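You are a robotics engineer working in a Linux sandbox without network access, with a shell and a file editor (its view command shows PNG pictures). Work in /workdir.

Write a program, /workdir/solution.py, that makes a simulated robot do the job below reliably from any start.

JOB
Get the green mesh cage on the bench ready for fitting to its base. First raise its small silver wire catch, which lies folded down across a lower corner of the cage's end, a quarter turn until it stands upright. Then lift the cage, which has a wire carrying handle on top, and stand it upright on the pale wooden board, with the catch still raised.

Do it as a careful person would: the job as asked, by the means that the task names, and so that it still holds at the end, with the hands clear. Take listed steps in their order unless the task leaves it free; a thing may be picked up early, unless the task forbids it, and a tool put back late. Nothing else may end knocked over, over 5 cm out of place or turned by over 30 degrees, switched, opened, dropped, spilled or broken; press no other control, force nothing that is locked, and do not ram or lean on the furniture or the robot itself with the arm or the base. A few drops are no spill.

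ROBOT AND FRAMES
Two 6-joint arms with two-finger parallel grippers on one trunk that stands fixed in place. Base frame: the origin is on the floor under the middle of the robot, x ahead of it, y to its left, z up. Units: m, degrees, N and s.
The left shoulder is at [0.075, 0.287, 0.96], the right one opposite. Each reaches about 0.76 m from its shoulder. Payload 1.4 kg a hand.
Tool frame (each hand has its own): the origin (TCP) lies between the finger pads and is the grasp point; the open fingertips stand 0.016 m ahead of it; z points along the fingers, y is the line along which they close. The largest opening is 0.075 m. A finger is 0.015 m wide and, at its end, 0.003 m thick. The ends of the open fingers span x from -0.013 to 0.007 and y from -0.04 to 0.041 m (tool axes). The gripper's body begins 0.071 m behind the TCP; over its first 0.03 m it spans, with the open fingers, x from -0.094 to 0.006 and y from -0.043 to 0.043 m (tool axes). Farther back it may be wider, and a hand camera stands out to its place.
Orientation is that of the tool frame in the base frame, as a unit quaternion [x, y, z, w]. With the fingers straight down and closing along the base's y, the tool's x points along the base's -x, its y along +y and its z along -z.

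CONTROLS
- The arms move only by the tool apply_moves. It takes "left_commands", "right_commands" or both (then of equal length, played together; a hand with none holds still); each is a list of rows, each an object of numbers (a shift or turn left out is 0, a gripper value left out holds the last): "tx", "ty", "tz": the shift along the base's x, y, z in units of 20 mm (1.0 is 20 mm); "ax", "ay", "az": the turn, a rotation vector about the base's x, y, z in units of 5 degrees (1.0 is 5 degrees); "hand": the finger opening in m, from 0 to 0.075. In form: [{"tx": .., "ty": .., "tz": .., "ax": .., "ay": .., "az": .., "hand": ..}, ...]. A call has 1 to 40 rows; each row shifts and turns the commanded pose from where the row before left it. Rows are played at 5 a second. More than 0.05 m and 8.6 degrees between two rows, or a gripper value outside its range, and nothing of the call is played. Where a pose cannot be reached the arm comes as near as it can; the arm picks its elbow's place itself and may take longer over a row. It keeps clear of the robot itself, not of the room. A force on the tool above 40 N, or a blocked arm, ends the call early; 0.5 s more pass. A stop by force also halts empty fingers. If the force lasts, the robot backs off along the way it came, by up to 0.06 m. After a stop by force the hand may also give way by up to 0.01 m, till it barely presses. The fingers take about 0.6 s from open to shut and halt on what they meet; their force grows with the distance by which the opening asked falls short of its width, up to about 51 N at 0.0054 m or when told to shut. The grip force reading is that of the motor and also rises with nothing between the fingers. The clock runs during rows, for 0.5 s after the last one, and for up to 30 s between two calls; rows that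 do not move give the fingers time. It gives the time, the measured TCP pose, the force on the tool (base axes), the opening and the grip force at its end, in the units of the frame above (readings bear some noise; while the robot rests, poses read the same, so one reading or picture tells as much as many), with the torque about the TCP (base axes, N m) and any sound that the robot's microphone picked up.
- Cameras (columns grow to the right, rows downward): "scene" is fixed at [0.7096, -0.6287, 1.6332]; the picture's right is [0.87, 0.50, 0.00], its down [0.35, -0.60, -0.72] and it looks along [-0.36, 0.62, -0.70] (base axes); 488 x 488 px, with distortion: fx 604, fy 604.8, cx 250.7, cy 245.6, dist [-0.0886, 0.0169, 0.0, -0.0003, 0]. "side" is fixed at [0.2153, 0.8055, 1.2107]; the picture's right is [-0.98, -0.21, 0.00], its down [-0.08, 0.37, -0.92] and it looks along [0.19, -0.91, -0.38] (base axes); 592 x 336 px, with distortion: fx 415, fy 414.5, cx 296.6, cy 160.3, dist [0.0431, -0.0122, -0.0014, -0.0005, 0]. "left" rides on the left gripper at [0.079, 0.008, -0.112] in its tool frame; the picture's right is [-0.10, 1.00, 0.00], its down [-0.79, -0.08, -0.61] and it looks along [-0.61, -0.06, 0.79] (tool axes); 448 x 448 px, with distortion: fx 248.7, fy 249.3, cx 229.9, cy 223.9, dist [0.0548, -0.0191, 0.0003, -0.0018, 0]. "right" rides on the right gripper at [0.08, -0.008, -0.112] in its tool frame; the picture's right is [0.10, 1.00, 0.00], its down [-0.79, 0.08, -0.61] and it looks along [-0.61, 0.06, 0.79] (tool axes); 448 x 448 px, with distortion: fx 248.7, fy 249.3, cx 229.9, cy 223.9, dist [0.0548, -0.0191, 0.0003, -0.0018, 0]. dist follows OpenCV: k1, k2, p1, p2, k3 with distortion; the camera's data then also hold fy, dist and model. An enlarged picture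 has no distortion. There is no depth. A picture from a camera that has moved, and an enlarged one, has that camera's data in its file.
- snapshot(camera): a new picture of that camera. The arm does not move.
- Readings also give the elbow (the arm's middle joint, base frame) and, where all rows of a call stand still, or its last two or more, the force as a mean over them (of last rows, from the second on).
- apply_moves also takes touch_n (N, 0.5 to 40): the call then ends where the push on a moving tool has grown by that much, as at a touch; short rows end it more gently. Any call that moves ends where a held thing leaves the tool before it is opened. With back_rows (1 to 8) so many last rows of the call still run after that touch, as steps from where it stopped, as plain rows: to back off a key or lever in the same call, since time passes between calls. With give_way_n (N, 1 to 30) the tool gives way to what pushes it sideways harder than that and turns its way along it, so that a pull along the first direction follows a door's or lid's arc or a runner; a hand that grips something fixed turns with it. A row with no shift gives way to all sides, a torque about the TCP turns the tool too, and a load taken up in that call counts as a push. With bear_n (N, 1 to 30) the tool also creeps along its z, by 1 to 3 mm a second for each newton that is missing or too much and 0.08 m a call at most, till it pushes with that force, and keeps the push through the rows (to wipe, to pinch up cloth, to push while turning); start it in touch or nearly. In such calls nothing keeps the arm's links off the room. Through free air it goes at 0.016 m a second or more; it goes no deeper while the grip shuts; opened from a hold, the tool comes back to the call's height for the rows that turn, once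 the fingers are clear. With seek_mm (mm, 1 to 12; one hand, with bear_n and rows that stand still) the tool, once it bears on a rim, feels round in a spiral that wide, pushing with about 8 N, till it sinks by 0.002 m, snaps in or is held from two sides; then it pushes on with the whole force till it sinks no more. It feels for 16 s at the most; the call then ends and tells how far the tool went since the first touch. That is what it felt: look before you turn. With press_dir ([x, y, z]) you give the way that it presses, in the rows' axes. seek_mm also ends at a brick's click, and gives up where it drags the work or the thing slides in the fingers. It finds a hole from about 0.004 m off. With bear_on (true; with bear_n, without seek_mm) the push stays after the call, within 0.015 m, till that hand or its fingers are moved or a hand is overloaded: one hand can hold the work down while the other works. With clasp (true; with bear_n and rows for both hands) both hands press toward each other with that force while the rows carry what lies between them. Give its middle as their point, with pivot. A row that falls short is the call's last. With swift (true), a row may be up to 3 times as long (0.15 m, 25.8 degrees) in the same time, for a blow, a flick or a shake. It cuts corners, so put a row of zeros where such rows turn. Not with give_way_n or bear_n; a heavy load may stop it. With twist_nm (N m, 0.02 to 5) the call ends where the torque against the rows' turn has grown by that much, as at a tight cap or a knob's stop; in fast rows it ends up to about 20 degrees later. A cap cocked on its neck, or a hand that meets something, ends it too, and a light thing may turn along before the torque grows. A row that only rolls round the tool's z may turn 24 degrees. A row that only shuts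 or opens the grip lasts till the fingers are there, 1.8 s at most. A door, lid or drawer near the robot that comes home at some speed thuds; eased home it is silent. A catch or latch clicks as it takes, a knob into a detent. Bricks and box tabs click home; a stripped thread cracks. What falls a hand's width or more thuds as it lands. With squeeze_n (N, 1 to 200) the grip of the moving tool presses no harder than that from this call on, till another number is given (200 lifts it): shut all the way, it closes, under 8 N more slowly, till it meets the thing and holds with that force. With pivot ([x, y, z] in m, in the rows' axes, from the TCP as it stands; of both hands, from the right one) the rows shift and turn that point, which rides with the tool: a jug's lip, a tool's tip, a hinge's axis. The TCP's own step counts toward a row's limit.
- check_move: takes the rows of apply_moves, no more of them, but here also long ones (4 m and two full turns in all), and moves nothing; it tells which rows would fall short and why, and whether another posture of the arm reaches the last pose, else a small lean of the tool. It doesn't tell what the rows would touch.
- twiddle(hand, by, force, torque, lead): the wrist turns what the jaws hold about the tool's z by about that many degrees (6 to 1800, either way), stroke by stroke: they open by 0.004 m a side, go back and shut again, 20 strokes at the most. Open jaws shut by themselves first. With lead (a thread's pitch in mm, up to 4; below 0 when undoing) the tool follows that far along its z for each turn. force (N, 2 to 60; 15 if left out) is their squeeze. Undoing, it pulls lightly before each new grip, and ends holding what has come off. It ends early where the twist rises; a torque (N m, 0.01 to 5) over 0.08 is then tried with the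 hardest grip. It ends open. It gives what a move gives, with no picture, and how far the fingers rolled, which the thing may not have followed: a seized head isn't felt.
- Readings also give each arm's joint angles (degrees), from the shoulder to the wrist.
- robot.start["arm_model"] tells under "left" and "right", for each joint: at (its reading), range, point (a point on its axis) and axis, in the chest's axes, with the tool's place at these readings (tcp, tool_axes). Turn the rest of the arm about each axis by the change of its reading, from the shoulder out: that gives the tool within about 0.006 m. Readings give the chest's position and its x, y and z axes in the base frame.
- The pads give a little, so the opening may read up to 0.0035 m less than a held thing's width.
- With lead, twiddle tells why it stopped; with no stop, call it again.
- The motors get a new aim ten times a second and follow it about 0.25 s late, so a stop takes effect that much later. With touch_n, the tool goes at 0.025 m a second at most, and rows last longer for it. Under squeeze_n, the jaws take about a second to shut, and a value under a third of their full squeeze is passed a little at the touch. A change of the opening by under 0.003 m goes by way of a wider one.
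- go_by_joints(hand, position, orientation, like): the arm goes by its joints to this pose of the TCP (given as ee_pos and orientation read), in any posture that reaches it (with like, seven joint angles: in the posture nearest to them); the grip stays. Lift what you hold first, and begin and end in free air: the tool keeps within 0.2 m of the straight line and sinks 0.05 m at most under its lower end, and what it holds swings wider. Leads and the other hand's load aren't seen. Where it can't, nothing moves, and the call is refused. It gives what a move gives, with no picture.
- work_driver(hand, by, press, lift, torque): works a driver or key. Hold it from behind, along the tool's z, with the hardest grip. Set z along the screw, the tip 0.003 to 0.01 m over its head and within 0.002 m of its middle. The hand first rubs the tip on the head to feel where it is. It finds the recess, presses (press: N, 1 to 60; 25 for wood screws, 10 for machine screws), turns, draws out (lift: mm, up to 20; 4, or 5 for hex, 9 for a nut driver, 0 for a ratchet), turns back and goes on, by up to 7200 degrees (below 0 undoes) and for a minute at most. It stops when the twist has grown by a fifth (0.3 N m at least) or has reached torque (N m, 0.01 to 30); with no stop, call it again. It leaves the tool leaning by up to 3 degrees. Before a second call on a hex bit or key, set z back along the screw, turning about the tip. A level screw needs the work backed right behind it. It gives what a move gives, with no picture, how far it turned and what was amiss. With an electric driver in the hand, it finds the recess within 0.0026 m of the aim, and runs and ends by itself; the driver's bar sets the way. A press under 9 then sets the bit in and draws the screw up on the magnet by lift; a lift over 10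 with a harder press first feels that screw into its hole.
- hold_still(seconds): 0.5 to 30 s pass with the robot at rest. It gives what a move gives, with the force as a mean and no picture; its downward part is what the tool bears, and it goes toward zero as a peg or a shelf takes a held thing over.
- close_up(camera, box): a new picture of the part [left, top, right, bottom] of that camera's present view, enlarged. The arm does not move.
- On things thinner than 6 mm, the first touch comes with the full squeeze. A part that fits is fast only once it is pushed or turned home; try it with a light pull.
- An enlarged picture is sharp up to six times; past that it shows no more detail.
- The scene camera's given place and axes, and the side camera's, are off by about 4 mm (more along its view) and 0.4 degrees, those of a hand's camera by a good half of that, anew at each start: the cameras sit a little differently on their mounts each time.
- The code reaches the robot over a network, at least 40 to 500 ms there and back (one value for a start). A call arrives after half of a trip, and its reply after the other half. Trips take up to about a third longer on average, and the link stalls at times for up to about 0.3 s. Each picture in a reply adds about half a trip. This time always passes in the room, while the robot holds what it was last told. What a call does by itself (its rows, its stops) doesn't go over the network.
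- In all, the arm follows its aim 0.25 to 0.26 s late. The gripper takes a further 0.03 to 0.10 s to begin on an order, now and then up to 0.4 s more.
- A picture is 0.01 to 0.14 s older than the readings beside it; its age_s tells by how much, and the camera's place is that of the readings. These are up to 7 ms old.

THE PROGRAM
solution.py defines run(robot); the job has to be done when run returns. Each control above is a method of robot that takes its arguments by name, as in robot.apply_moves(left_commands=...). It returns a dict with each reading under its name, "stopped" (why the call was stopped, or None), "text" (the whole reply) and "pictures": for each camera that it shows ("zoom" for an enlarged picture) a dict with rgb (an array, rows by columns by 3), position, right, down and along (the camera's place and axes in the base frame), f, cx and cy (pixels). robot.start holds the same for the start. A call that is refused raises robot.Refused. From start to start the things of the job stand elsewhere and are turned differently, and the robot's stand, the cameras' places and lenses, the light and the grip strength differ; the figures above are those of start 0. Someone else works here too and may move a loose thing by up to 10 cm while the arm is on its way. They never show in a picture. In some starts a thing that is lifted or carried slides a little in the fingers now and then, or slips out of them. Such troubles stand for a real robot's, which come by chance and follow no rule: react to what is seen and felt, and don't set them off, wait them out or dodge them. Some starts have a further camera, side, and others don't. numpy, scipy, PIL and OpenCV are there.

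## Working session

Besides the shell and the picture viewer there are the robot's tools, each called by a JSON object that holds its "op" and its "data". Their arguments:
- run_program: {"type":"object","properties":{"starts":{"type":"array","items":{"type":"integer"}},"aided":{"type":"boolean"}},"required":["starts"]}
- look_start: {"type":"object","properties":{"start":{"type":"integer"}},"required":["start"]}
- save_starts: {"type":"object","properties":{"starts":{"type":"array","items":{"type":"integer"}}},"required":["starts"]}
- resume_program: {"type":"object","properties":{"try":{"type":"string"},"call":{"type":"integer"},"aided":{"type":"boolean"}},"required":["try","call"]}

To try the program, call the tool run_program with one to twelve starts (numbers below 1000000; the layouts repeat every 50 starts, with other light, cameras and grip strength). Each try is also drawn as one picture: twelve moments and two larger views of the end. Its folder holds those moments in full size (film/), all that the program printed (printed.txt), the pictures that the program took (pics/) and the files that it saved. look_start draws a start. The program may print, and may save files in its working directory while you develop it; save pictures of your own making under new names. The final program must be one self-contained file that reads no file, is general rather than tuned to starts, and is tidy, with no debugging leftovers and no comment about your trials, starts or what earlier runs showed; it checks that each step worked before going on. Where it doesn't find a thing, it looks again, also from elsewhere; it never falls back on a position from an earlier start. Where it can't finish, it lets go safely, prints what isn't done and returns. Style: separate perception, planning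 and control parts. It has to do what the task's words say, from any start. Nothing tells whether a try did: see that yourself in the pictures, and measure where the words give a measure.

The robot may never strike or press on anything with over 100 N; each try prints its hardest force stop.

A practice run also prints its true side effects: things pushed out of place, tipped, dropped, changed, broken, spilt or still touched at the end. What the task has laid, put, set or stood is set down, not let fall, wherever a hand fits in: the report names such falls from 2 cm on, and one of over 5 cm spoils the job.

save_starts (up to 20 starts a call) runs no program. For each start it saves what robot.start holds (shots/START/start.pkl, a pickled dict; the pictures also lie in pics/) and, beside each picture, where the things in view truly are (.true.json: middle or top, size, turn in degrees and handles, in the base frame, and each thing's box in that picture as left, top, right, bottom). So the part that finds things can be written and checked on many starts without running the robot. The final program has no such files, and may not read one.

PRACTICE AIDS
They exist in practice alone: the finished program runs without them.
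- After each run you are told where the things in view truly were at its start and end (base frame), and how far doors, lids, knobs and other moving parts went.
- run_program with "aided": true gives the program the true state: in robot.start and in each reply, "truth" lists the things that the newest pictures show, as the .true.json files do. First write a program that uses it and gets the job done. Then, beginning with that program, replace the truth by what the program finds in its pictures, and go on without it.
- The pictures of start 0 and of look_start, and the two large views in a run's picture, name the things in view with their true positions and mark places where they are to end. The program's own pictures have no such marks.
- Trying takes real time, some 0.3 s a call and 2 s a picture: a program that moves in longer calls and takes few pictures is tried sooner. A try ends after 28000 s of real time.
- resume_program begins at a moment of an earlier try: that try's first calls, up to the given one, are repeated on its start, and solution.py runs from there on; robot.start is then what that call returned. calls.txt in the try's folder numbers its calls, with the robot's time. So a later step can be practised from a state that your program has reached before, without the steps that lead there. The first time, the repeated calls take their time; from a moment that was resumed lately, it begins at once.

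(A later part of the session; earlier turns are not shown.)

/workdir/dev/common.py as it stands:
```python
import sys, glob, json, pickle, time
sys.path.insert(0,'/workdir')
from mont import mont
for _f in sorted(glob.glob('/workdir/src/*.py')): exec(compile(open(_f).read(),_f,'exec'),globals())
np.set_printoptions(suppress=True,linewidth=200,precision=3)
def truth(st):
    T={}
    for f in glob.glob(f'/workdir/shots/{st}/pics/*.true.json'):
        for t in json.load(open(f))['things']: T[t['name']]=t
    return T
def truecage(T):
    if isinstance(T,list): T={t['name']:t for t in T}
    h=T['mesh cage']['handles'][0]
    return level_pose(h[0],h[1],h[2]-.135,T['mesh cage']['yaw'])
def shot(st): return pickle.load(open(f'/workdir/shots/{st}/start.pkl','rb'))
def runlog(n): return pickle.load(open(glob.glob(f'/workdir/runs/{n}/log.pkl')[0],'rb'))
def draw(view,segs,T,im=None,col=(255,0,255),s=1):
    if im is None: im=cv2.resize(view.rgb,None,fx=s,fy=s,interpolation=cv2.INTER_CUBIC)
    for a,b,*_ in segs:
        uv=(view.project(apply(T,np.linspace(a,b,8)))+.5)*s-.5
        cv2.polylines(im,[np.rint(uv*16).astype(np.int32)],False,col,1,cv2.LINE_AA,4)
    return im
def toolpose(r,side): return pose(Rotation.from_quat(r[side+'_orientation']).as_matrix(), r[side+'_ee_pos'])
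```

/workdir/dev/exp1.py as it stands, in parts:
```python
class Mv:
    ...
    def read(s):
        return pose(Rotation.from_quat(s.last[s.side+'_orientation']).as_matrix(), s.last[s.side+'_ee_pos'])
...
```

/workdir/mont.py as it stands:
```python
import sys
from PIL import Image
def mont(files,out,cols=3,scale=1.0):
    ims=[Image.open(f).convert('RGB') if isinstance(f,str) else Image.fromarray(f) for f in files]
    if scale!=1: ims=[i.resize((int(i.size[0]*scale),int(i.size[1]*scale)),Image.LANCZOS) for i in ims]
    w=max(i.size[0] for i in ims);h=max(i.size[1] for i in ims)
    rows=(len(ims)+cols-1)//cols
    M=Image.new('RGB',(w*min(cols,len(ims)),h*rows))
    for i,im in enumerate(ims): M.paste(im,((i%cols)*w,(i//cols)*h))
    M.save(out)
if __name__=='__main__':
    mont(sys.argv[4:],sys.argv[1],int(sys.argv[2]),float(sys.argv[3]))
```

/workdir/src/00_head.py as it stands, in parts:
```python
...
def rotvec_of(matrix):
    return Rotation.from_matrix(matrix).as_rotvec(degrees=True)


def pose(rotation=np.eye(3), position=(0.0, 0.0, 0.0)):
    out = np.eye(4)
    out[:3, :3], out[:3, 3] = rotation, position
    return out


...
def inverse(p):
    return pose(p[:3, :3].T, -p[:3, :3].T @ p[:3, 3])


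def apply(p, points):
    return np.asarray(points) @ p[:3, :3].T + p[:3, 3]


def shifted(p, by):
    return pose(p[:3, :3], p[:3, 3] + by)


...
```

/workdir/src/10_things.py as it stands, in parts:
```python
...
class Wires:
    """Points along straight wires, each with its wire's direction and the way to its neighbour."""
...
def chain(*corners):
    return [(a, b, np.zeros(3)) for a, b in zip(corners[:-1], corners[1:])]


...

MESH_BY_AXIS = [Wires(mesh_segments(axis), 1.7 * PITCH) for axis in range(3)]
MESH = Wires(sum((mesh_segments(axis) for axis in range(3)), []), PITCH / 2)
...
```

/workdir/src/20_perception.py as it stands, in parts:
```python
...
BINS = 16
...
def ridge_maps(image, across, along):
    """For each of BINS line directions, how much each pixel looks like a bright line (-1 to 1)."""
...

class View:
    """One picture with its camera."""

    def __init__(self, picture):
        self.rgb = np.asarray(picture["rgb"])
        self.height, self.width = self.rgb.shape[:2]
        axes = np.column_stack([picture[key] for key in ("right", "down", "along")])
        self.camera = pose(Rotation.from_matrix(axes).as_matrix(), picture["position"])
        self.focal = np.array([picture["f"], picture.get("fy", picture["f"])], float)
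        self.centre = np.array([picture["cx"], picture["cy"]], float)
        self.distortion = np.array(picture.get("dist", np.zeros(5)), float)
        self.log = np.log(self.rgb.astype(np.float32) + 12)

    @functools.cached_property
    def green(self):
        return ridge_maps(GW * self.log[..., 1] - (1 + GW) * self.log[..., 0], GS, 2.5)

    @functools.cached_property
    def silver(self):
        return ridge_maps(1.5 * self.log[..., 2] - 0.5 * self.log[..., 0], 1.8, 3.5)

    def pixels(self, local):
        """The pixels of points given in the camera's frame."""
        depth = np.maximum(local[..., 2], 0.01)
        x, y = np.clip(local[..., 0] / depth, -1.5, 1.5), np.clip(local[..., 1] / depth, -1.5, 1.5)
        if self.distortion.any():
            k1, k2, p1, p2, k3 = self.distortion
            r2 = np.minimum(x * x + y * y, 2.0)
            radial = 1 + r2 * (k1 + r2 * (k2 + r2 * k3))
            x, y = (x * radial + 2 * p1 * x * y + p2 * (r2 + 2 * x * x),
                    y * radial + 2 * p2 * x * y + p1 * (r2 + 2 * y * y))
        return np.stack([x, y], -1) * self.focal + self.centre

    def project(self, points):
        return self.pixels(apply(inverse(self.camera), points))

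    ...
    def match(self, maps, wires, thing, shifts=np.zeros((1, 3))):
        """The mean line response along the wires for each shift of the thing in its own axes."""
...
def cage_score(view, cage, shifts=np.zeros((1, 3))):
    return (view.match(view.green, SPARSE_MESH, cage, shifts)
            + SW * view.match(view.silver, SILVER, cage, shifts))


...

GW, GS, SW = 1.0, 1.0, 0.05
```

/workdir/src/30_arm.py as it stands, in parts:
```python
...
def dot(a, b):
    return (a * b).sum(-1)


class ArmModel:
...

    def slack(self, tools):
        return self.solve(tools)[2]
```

```bash
cd /workdir
cat dev/he0.py; cat > dev/t.py <<'E'
exec(open('/workdir/dev/common.py').read())
ims=[shot(st)['pictures'][c]['rgb'][160:340,90:370] for st in range(10) for c in ('left','right')]
mont([cv2.resize(i,None,fx=1.5,fy=1.5) for i in ims],'pics/a.png',4)
for st in range(6):
  s=shot(st)
  for c in ('left','right'):
    v=View(s['pictures'][c]); E=inverse(toolpose(s,c))@v.camera
    print(st,c,E[:3,3]*1e3,rotvec_of(E[:3,:3]),v.focal,v.centre,v.distortion)
E
python3 dev/t.py
```

```text
import sys; sys.path.insert(0,'/workdir')
from solution import *
from mont import mont
import pickle
ims=[]
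for st in range(20):
    s=pickle.load(open(f'shots/{st}/start.pkl','rb'))
    for side in ('right',):
        p=s['pictures'][side]
        T=pose(Rotation.from_quat(s[side+'_orientation']).as_matrix(), s[side+'_ee_pos'])
        C=inverse(T)@pose(np.column_stack([p['right'],p['down'],p['along']]),p['position'])
        if st<10: print(st,C[:3,3].round(4),C[:3,0].round(2),C[:3,2].round(2),p['f'],p['cx'],p['cy'],p['dist'][:2],p['rgb'].shape)
        if st<8: ims.append(p['rgb'])
mont(ims,'pics/a.png',4)
0 left [  79.834    7.854 -112.686] [-28.361 -31.333  91.763] [248.7 249.3] [229.9 223.9] [ 0.055 -0.019  0.    -0.002  0.   ]
0 right [  80.379   -8.286 -110.798] [-30.466 -27.713  81.078] [248.7 249.3] [229.9 223.9] [ 0.055 -0.019  0.    -0.002  0.   ]
1 left [  78.946    8.29  -113.112] [-28.486 -31.269  91.842] [248.7 249.3] [229.9 223.9] [ 0.055 -0.019  0.    -0.002  0.   ]
1 right [  78.894   -6.692 -110.458] [-30.595 -27.713  81.111] [248.7 249.3] [229.9 223.9] [ 0.055 -0.019  0.    -0.002  0.   ]
2 left [  79.481    6.88  -112.743] [-28.458 -31.382  91.732] [248.7 249.3] [229.9 223.9] [ 0.055 -0.019  0.    -0.002  0.   ]
2 right [  79.417   -9.094 -111.137] [-30.559 -27.735  81.126] [248.7 249.3] [229.9 223.9] [ 0.055 -0.019  0.    -0.002  0.   ]
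3 left [  79.039    7.241 -112.876] [-28.404 -31.445  91.747] [248.7 249.3] [229.9 223.9] [ 0.055 -0.019  0.    -0.002  0.   ]
3 right [  78.775   -8.827 -110.933] [-30.533 -27.786  81.096] [248.7 249.3] [229.9 223.9] [ 0.055 -0.019  0.    -0.002  0.   ]
4 left [  80.508    7.773 -113.128] [-28.379 -31.442  91.716] [248.7 249.3] [229.9 223.9] [ 0.055 -0.019  0.    -0.002  0.   ]
4 right [  80.796   -7.49  -110.946] [-30.457 -27.687  81.044] [248.7 249.3] [229.9 223.9] [ 0.055 -0.019  0.    -0.002  0.   ]
5 left [  80.034    7.78  -112.567] [-28.429 -31.328  91.746] [248.7 249.3] [229.9 223.9] [ 0.055 -0.019  0.    -0.002  0.   ]
5 right [  80.516   -8.135 -111.205] [-30.613 -27.689  81.172] [248.7 249.3] [229.9 223.9] [ 0.055 -0.019  0.    -0.002  0.   ]
```

View /workdir/pics/a.png

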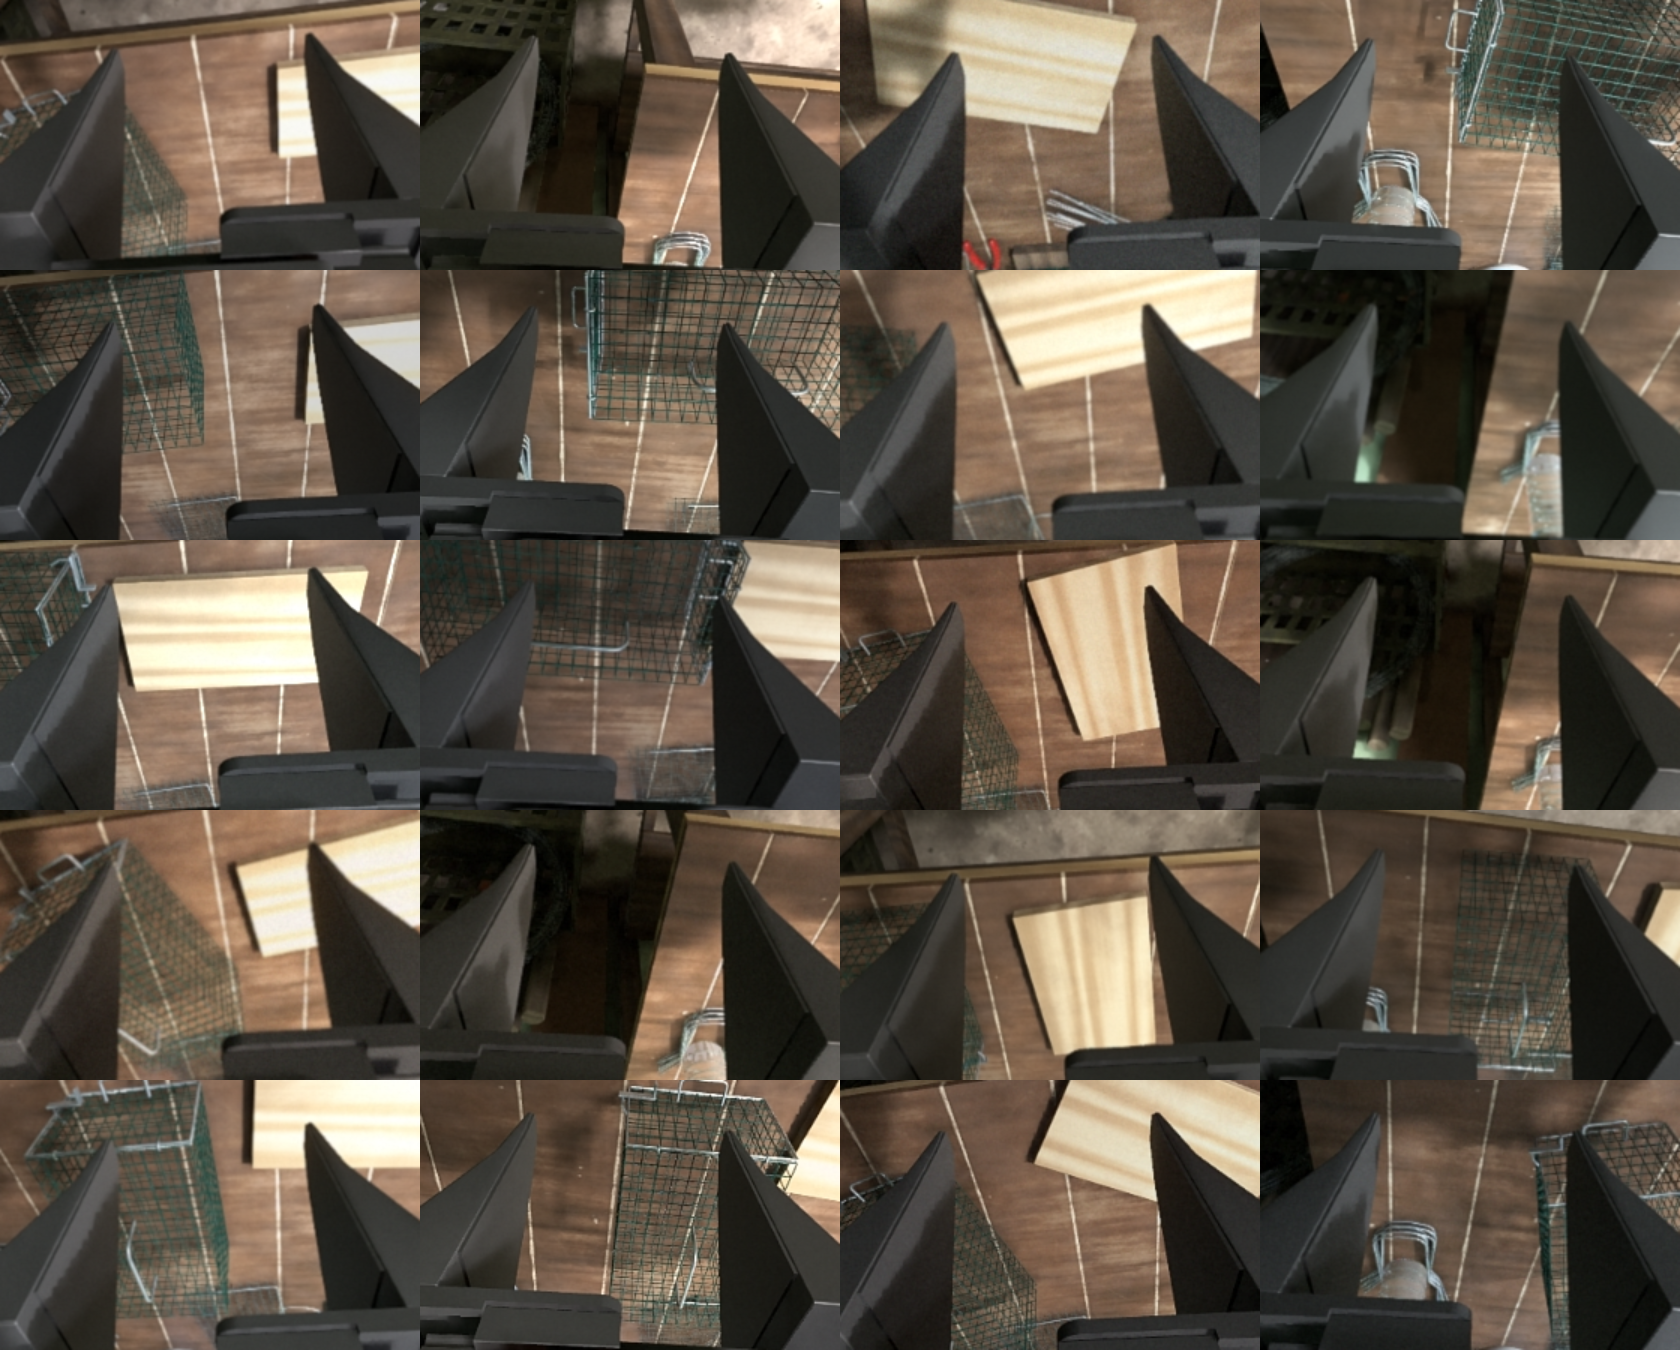

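```bash
cd /workdir; cat > dev/t_he.py <<'E'
exec(open('/workdir/dev/common.py').read())
L=runlog('009_start0'); last=None
for n,k,r in L[:16]:
    if 'right_ee_pos' in r: last=r
    if 'right' in r['pictures']:
        v=View(r['pictures']['right']); E=inverse(toolpose(last,'right'))@v.camera
        print(n,E[:3,3]*1e3,rotvec_of(E[:3,:3]),r['pictures']['right']['right'],last['right_orientation'],list(r['pictures']['right']))
def finger_segs(o):
    S=[]
    for w in (-1,1):
        c=[(x,w*(o/2+t),z) for x,t,z in np.array([(6.5,6.5,-9),(6.5,4.5,0),(6.5,2,16),(6.5,0,16),(-5,0,16),(-27,0,-9)])/1e3]
        S+=chain(*c[::w])
    return S
ims=[]
for st in (1,4,5,9):
  s=shot(st)
  for c in ('left','right'):
    v=View(s['pictures'][c]); T=toolpose(s,c)
    im=draw(v,finger_segs(.075),T,s=5)
    ims.append(np.hstack([im[170*5:250*5,125*5:185*5],im[170*5:250*5,280*5:340*5]]))
mont(ims,'pics/a.png',3)
E
python3 dev/t_he.py
```

```text
start [  80.379   -8.286 -110.798] [-30.466 -27.713  81.078] [-0.098  0.995 -0.009] [0.0, 1.0, -0.004, 0.001] ['position', 'right', 'down', 'along', 'f', 'cx', 'cy', 'fy', 'dist', 'model', 'age_s', 'rgb']
snapshot [  80.595   -8.092 -112.133] [-30.531 -27.613  81.041] [-0.282  0.956 -0.078] [-0.101, 0.898, 0.047, 0.425] ['position', 'right', 'down', 'along', 'f', 'cx', 'cy', 'fy', 'dist', 'model', 'age_s', 'rgb']
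snapshot [  80.678   -8.203 -112.306] [-30.601 -27.656  80.999] [-0.261  0.965 -0.035] [-0.081, 0.889, 0.066, 0.445] ['position', 'right', 'down', 'along', 'f', 'cx', 'cy', 'fy', 'dist', 'model', 'age_s', 'rgb']
snapshot [  80.669   -8.184 -112.457] [-30.493 -27.636  81.106] [-0.26   0.965 -0.033] [-0.081, 0.888, 0.067, 0.448] ['position', 'right', 'down', 'along', 'f', 'cx', 'cy', 'fy', 'dist', 'model', 'age_s', 'rgb']
snapshot [  80.704   -7.784 -111.707] [-30.545 -27.733  81.064] [-0.26   0.965 -0.032] [-0.081, 0.889, 0.067, 0.445] ['position', 'right', 'down', 'along', 'f', 'cx', 'cy', 'fy', 'dist', 'model', 'age_s', 'rgb']
snapshot [  80.632   -8.423 -112.311] [-30.661 -27.602  81.059] [-0.257  0.966 -0.033] [-0.079, 0.889, 0.065, 0.446] ['position', 'right', 'down', 'along', 'f', 'cx', 'cy', 'fy', 'dist', 'model', 'age_s', 'rgb']
snapshot [  80.755   -8.212 -112.293] [-30.599 -27.687  81.037] [-0.256  0.966 -0.034] [-0.079, 0.889, 0.065, 0.446] ['position', 'right', 'down', 'along', 'f', 'cx', 'cy', 'fy', 'dist', 'model', 'age_s', 'rgb']
```

View /workdir/pics/a.png

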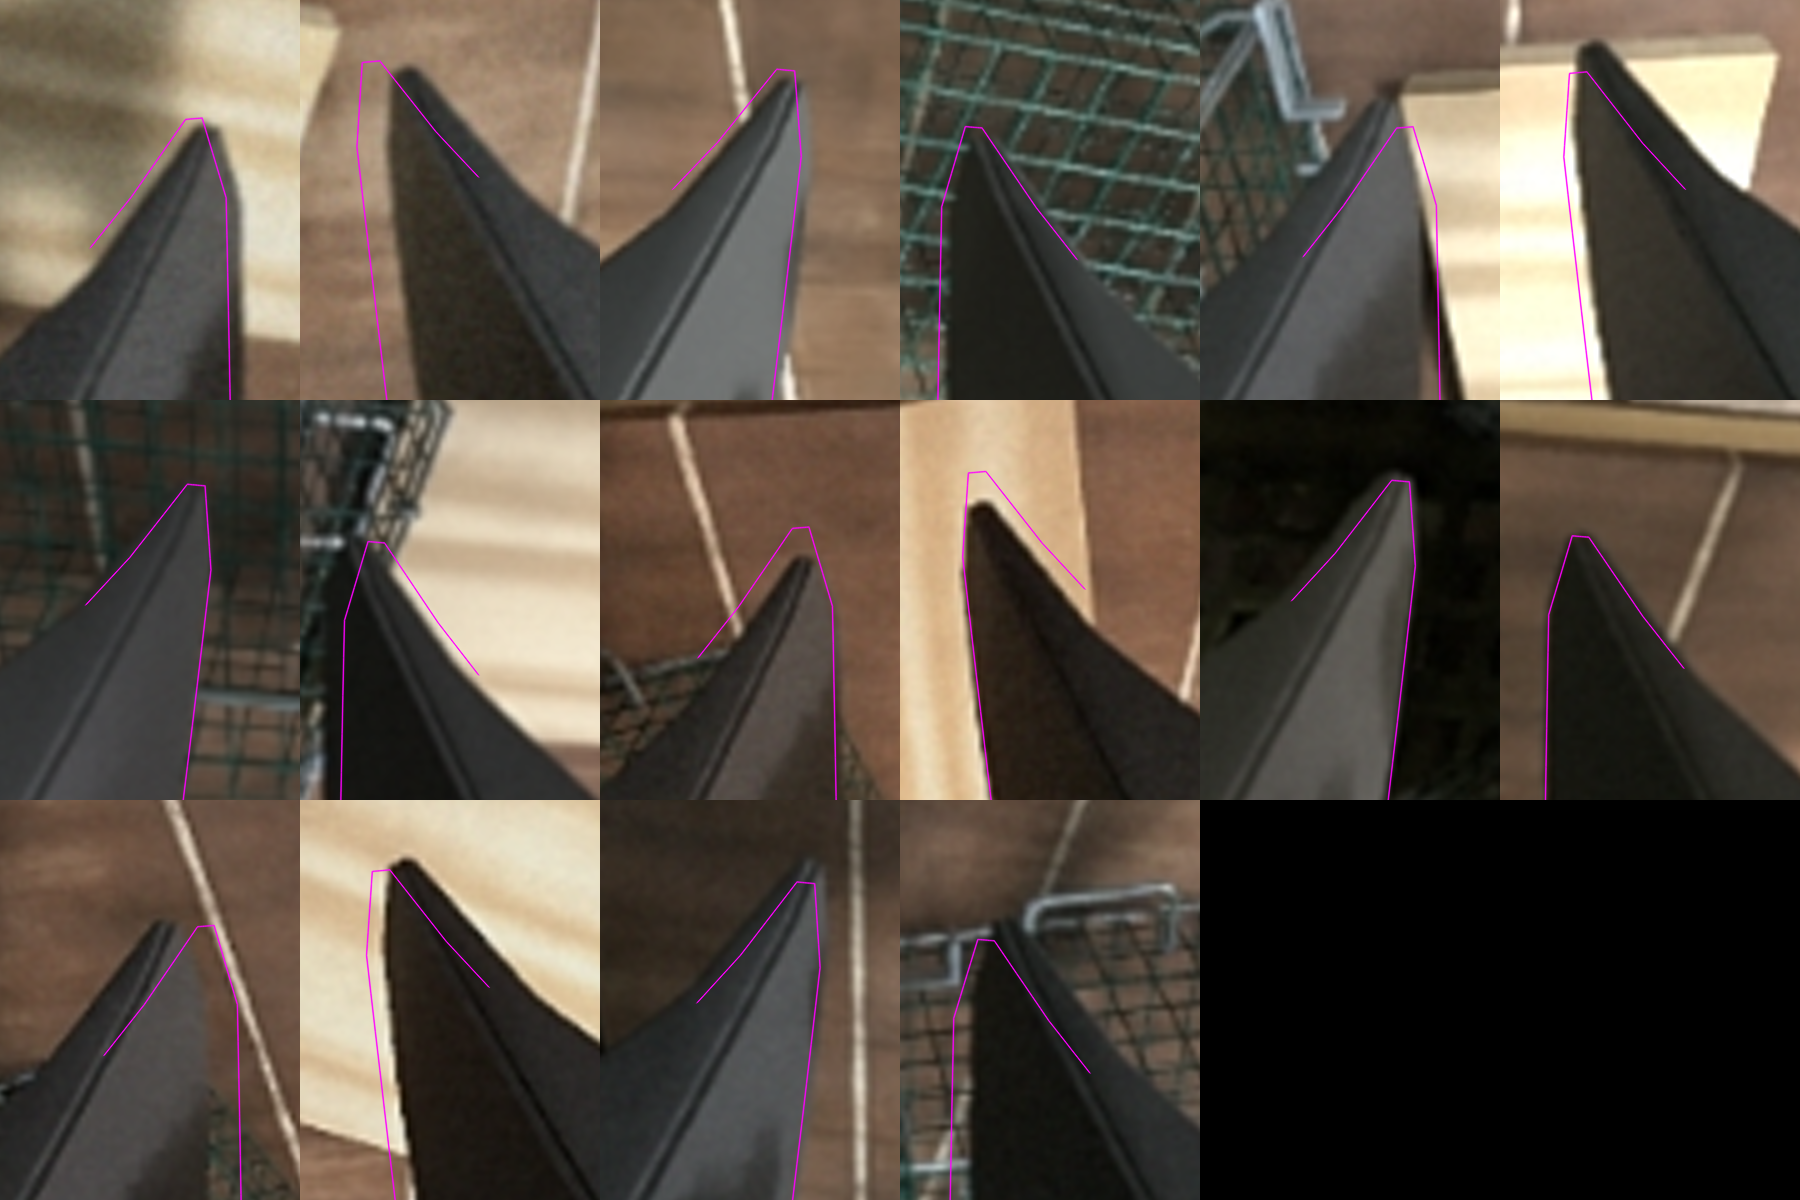

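```bash
cd /workdir; python3 - <<'E'
import re
p=open('src/20_perception.py').read()
p=p.replace("\nGW, GS, SW = 1.0, 1.0, 0.05\n","\n\n").replace("ridge_maps(GW * self.log[..., 1] - (1 + GW) * self.log[..., 0], GS, 2.5)","ridge_maps(self.log[..., 1] - 2 * self.log[..., 0], 1.0, 2.5)").replace("SW * view","0.05 * view")
p=p.replace('''class View:
''','''def edge_maps(image):
    """For each of BINS line directions, how much each pixel looks like a step in colour (0 to 1)."""
    smooth = cv2.GaussianBlur(image, (0, 0), 0.8)
    du, dv = (cv2.Sobel(smooth, -1, *order) / 8 for order in ((1, 0), (0, 1)))
    uu, uv, vv = ((a * b).sum(-1) for a, b in ((du, du), (du, dv), (dv, dv)))
    level = np.sqrt(cv2.GaussianBlur(uu + vv, (0, 0), 2.5)) + 0.04
    angles = np.arange(BINS, dtype=np.float32) * np.float32(np.pi / BINS)
    across = np.sqrt([np.maximum(uu * s * s - 2 * uv * s * c + vv * c * c, 0)
                      for s, c in zip(np.sin(angles), np.cos(angles))])
    maps = np.maximum(across - np.roll(across, BINS // 2, 0), 0) / (1.5 * level)
    maps[:, [0, -1]] = 0
    maps[:, :, [0, -1]] = 0
    return maps


class View:
''').replace('''    def pixels(self, local):''','''    @functools.cached_property
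    def edges(self):
        return edge_maps(self.log)

    def pixels(self, local):''')
open('src/20_perception.py','w').write(p.rstrip()+"\n\n\n")
t=open('src/10_things.py').read()
t=t.replace('''MESH_BY_AXIS =''','''def finger_outline(opening):
    """The edges of the two fingers' ends as a hand camera sees them, in the tool frame."""
    profile = ((0.0065, 0.0063, -0.009), (0.0065, 0.0045, 0.0), (0.0065, 0.002, 0.016),
               (0.0065, 0.0, 0.016), (-0.005, 0.0, 0.016), (-0.023, 0.0, -0.0045))
    return Wires(sum((chain(*[(x, way * (opening / 2 + y), z) for x, y, z in profile])
                      for way in (-1, 1)), []), 0.001)


MESH_BY_AXIS =''')
open('src/10_things.py','w').write(t)
a=open('src/30_arm.py').read()
a=a.replace('''    def slack(self, tools):''','''    def forward(self, angles):
        """The tool poses at these joint angles."""
        swivel, lean, elbow, pitch, yaw, roll = np.radians(np.moveaxis(angles, -1, 0))[..., None]
        swivel, yaw, roll = self.mirror * swivel, self.mirror * (np.pi / 2 - yaw), self.mirror * roll
        outward = np.cos(swivel) * X + np.sin(swivel) * Y
        across = np.cross(Z, outward)
        upper, fore, link = (np.sin(a) * outward + np.cos(a) * Z
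                             for a in (lean, lean + elbow + np.radians(self.bend), lean + elbow + pitch))
        ahead, under = np.cos(yaw) * link + np.sin(yaw) * across, np.cross(across, link)
        x = np.cos(roll) * under + np.sin(roll) * np.cross(ahead, under)
        rotation = np.stack([x, np.cross(ahead, x), ahead], -1)
        wrist = self.base + self.offset * outward + self.upper * upper + self.fore * fore + self.link * link
        return pose(rotation, wrist - rotation @ self.wrist_in_tool)

    def slack(self, tools):''')
open('src/30_arm.py','w').write(a)
h=open('src/00_head.py').read()
h=h.replace('''    out = np.eye(4)
    out[:3, :3], out[:3, 3] = rotation, position
''','''    out = np.zeros(np.broadcast_shapes(np.shape(rotation)[:-2], np.shape(position)[:-1]) + (4, 4))
    out[..., :3, :3], out[..., :3, 3], out[..., 3, 3] = rotation, position, 1
''').replace("return pose(p[:3, :3], p[:3, 3] + by)","return pose(position=by) @ p")
open('src/00_head.py','w').write(h)
E
cat > src/24_fingers.py <<'E'
class Mount:
    """Where a hand camera truly sits on its gripper, learnt from the fingers in its pictures."""

    def __init__(self, nominal):
        self.nominal = nominal
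        across, along = np.arange(-14, 15) * 0.0005, np.arange(-8, 9) * 0.001
        self.shifts = np.array(list(itertools.product(across, across, along))) @ nominal[:3, :3].T
        self.votes = -0.002 * dot(self.shifts, self.shifts) / 0.003 ** 2

    def learn(self, view, opening):
        tool = view.camera @ inverse(self.nominal)
        self.votes += view.match(view.edges, finger_outline(opening), tool, self.shifts)

    @property
    def pose(self):
        return shifted(self.nominal, -self.shifts[self.votes.argmax()])


E
cat > dev/t_he.py <<'E'
exec(open('/workdir/dev/common.py').read())
ims=[];A=[]
for st in range(20):
  s=shot(st)
  for c in ('left','right'):
    v=View(s['pictures'][c]); T=toolpose(s,c); t=time.time()
    m=Mount(inverse(T)@v.camera); m.learn(v,s[c+'_opening'])
    A.append(m.pose[:3,3]*1e3)
    print(st,c,m.pose[:3,3]*1e3,m.shifts[m.votes.argmax()]@m.nominal[:3,:3]*1e3,m.votes.max().round(2),round(time.time()-t,2),np.round(s['pictures']['side']['position'],2) if 'side' in s['pictures'] and c=='left' else '')
    v.camera=T@m.pose
    im=cv2.resize(v.rgb,None,fx=3,fy=3,interpolation=cv2.INTER_CUBIC)
    for u in (v.project(apply(T,finger_outline(s[c+'_opening']).points))+.5)*3-.5: im[round(u[1]),round(u[0])]=(255,0,255)
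    ims.append(np.hstack([im[175*3:240*3,135*3:185*3],im[175*3:240*3,280*3:330*3]]))
A=np.array(A).reshape(-1,2,3); print(A.mean(0),A.std(0))
mont(ims,'pics/a.png',6)
E
python3 dev/t_he.py
```

```text
0 left [  78.916    7.263 -114.7  ] [ 0.5 -2.   1. ] 0.68 0.31 [0.22 0.81 1.21]
0 right [  80.02    -8.248 -113.604] [ 0. -2.  2.] 0.71 0.3 
1 left [  77.544    5.646 -109.331] [ 2.5  1.  -4. ] 0.8 0.34 [ 0.68 -0.99  1.35]
1 right [  78.807   -7.184 -107.958] [ 0.5  1.5 -2. ] 0.5 0.37 
2 left [  75.657    6.004 -106.903] [ 0.5  0.5 -7. ] 0.64 0.37 [0.91 0.65 1.17]
2 right [  80.819   -7.723 -115.218] [-1.5 -1.5  4. ] 0.68 0.44 
3 left [  77.143    9.562 -109.099] [-2.5  1.  -4. ] 0.71 0.37 [0.65 0.7  1.27]
3 right [  79.305   -7.872 -113.126] [-1. -1.  2.] 0.71 0.19 
4 left [  74.442    7.678 -110.221] [-0.5 -3.  -6. ] 0.64 0.25 [0.04 1.   1.3 ]
4 right [  83.146   -6.713 -115.515] [-1. -1.  5.] 0.47 0.37 
5 left [  83.053    7.572 -111.523] [0.5 3.  1. ] 0.7 0.37 [0.26 0.69 1.21]
5 right [  79.729   -8.06  -111.817] [-0. -1.  0.] 0.75 0.33 
6 left [  75.784    7.634 -108.383] [-0.5  0.  -6. ] 0.59 0.4 [-0.06  0.71  1.23]
6 right [  76.856   -8.234 -110.194] [-0.5 -1.5 -2. ] 0.79 0.38 
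7 left [  81.388    6.934 -108.314] [ 1.   3.5 -3. ] 0.66 0.36 [ 0.75 -0.56  1.26]
7 right [  78.874  -11.021 -111.057] [ 3. -1. -1.] 0.56 0.23 
8 left [  79.322    8.477 -107.915] [-1.5  3.  -4. ] 0.57 0.35 [0.01 1.48 1.58]
8 right [  78.108   -7.122 -112.617] [-1.5 -2.   0. ] 0.57 0.27 
9 left [  77.838    5.809 -112.245] [ 1.5 -1.5 -2. ] 0.57 0.39 [0.03 0.65 1.28]
9 right [  77.146   -9.807 -109.689] [ 1.5 -2.  -3. ] 0.53 0.31 
10 left [  77.72     7.473 -111.56 ] [-0.5 -0.5 -2. ] 0.81 0.42 [ 0.83 -0.53  1.16]
10 right [  80.607   -5.683 -112.305] [-3. -0.  1.] 0.54 0.42 
11 left [  79.908    6.83  -111.301] [ 1.5  1.  -1. ] 0.59 0.39 [-0.03  0.86  1.22]
11 right [  80.952   -6.956 -110.204] [ 0.   1.5 -0. ] 0.56 0.26 
12 left [  79.283    5.824 -109.943] [ 1.5  2.  -2. ] 0.65 0.27 [0.8  0.61 1.22]
12 right [  78.074   -8.281 -106.233] [ 0.   2.5 -4. ] 0.65 0.43 
13 left [  76.354    8.016 -111.091] [-1. -1. -3.] 0.59 0.46 [0.01 0.64 1.1 ]
13 right [  78.629   -8.137 -108.036] [ 0.  2. -2.] 0.54 0.38 
14 left [  82.315    3.717 -116.965] [ 4.  -0.5  5. ] 0.6 0.4 [-0.09  1.01  1.3 ]
14 right [  82.687   -9.471 -109.864] [1. 4. 1.] 0.65 0.44 
15 left [  76.177    5.592 -110.458] [ 1.5 -1.5 -4. ] 0.79 0.47 [-0.36 -0.57  1.27]
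15 right [  78.107   -6.536 -111.683] [-2.  -1.5 -1. ] 0.7 0.52 
16 left [  77.559    6.16  -106.984] [ 2.  2. -6.] 0.64 0.42 [0.13 1.01 1.2 ]
16 right [  75.769   -4.907 -109.216] [-1.5 -2.  -4. ] 0.59 0.32 
17 left [  80.128    4.845 -111.156] [ 2.   1.5 -1. ] 0.75 0.42 [ 0.17 -0.97  1.11]
17 right [  79.071   -6.645 -112.644] [-2.  -1.5  1. ] 0.66 0.25 
18 left [  78.478    6.353 -109.166] [ 2.5  1.  -4. ] 0.58 0.21 [0.01 0.72 1.1 ]
18 right [  78.796   -8.522 -108.821] [ 2.5  0.5 -2. ] 0.54 0.17 
19 left [  80.285    7.659 -116.128] [ 0. -2.  3.] 0.87 0.35 [ 0.17 -0.75  1.19]
19 right [  77.843   -7.766 -109.327] [ 0. -1. -3.] 0.56 0.36 
[[  78.465    6.752 -110.669]
 [  79.167   -7.744 -110.956]] [[2.23  1.316 2.682]
 [1.79  1.36  2.381]]
```

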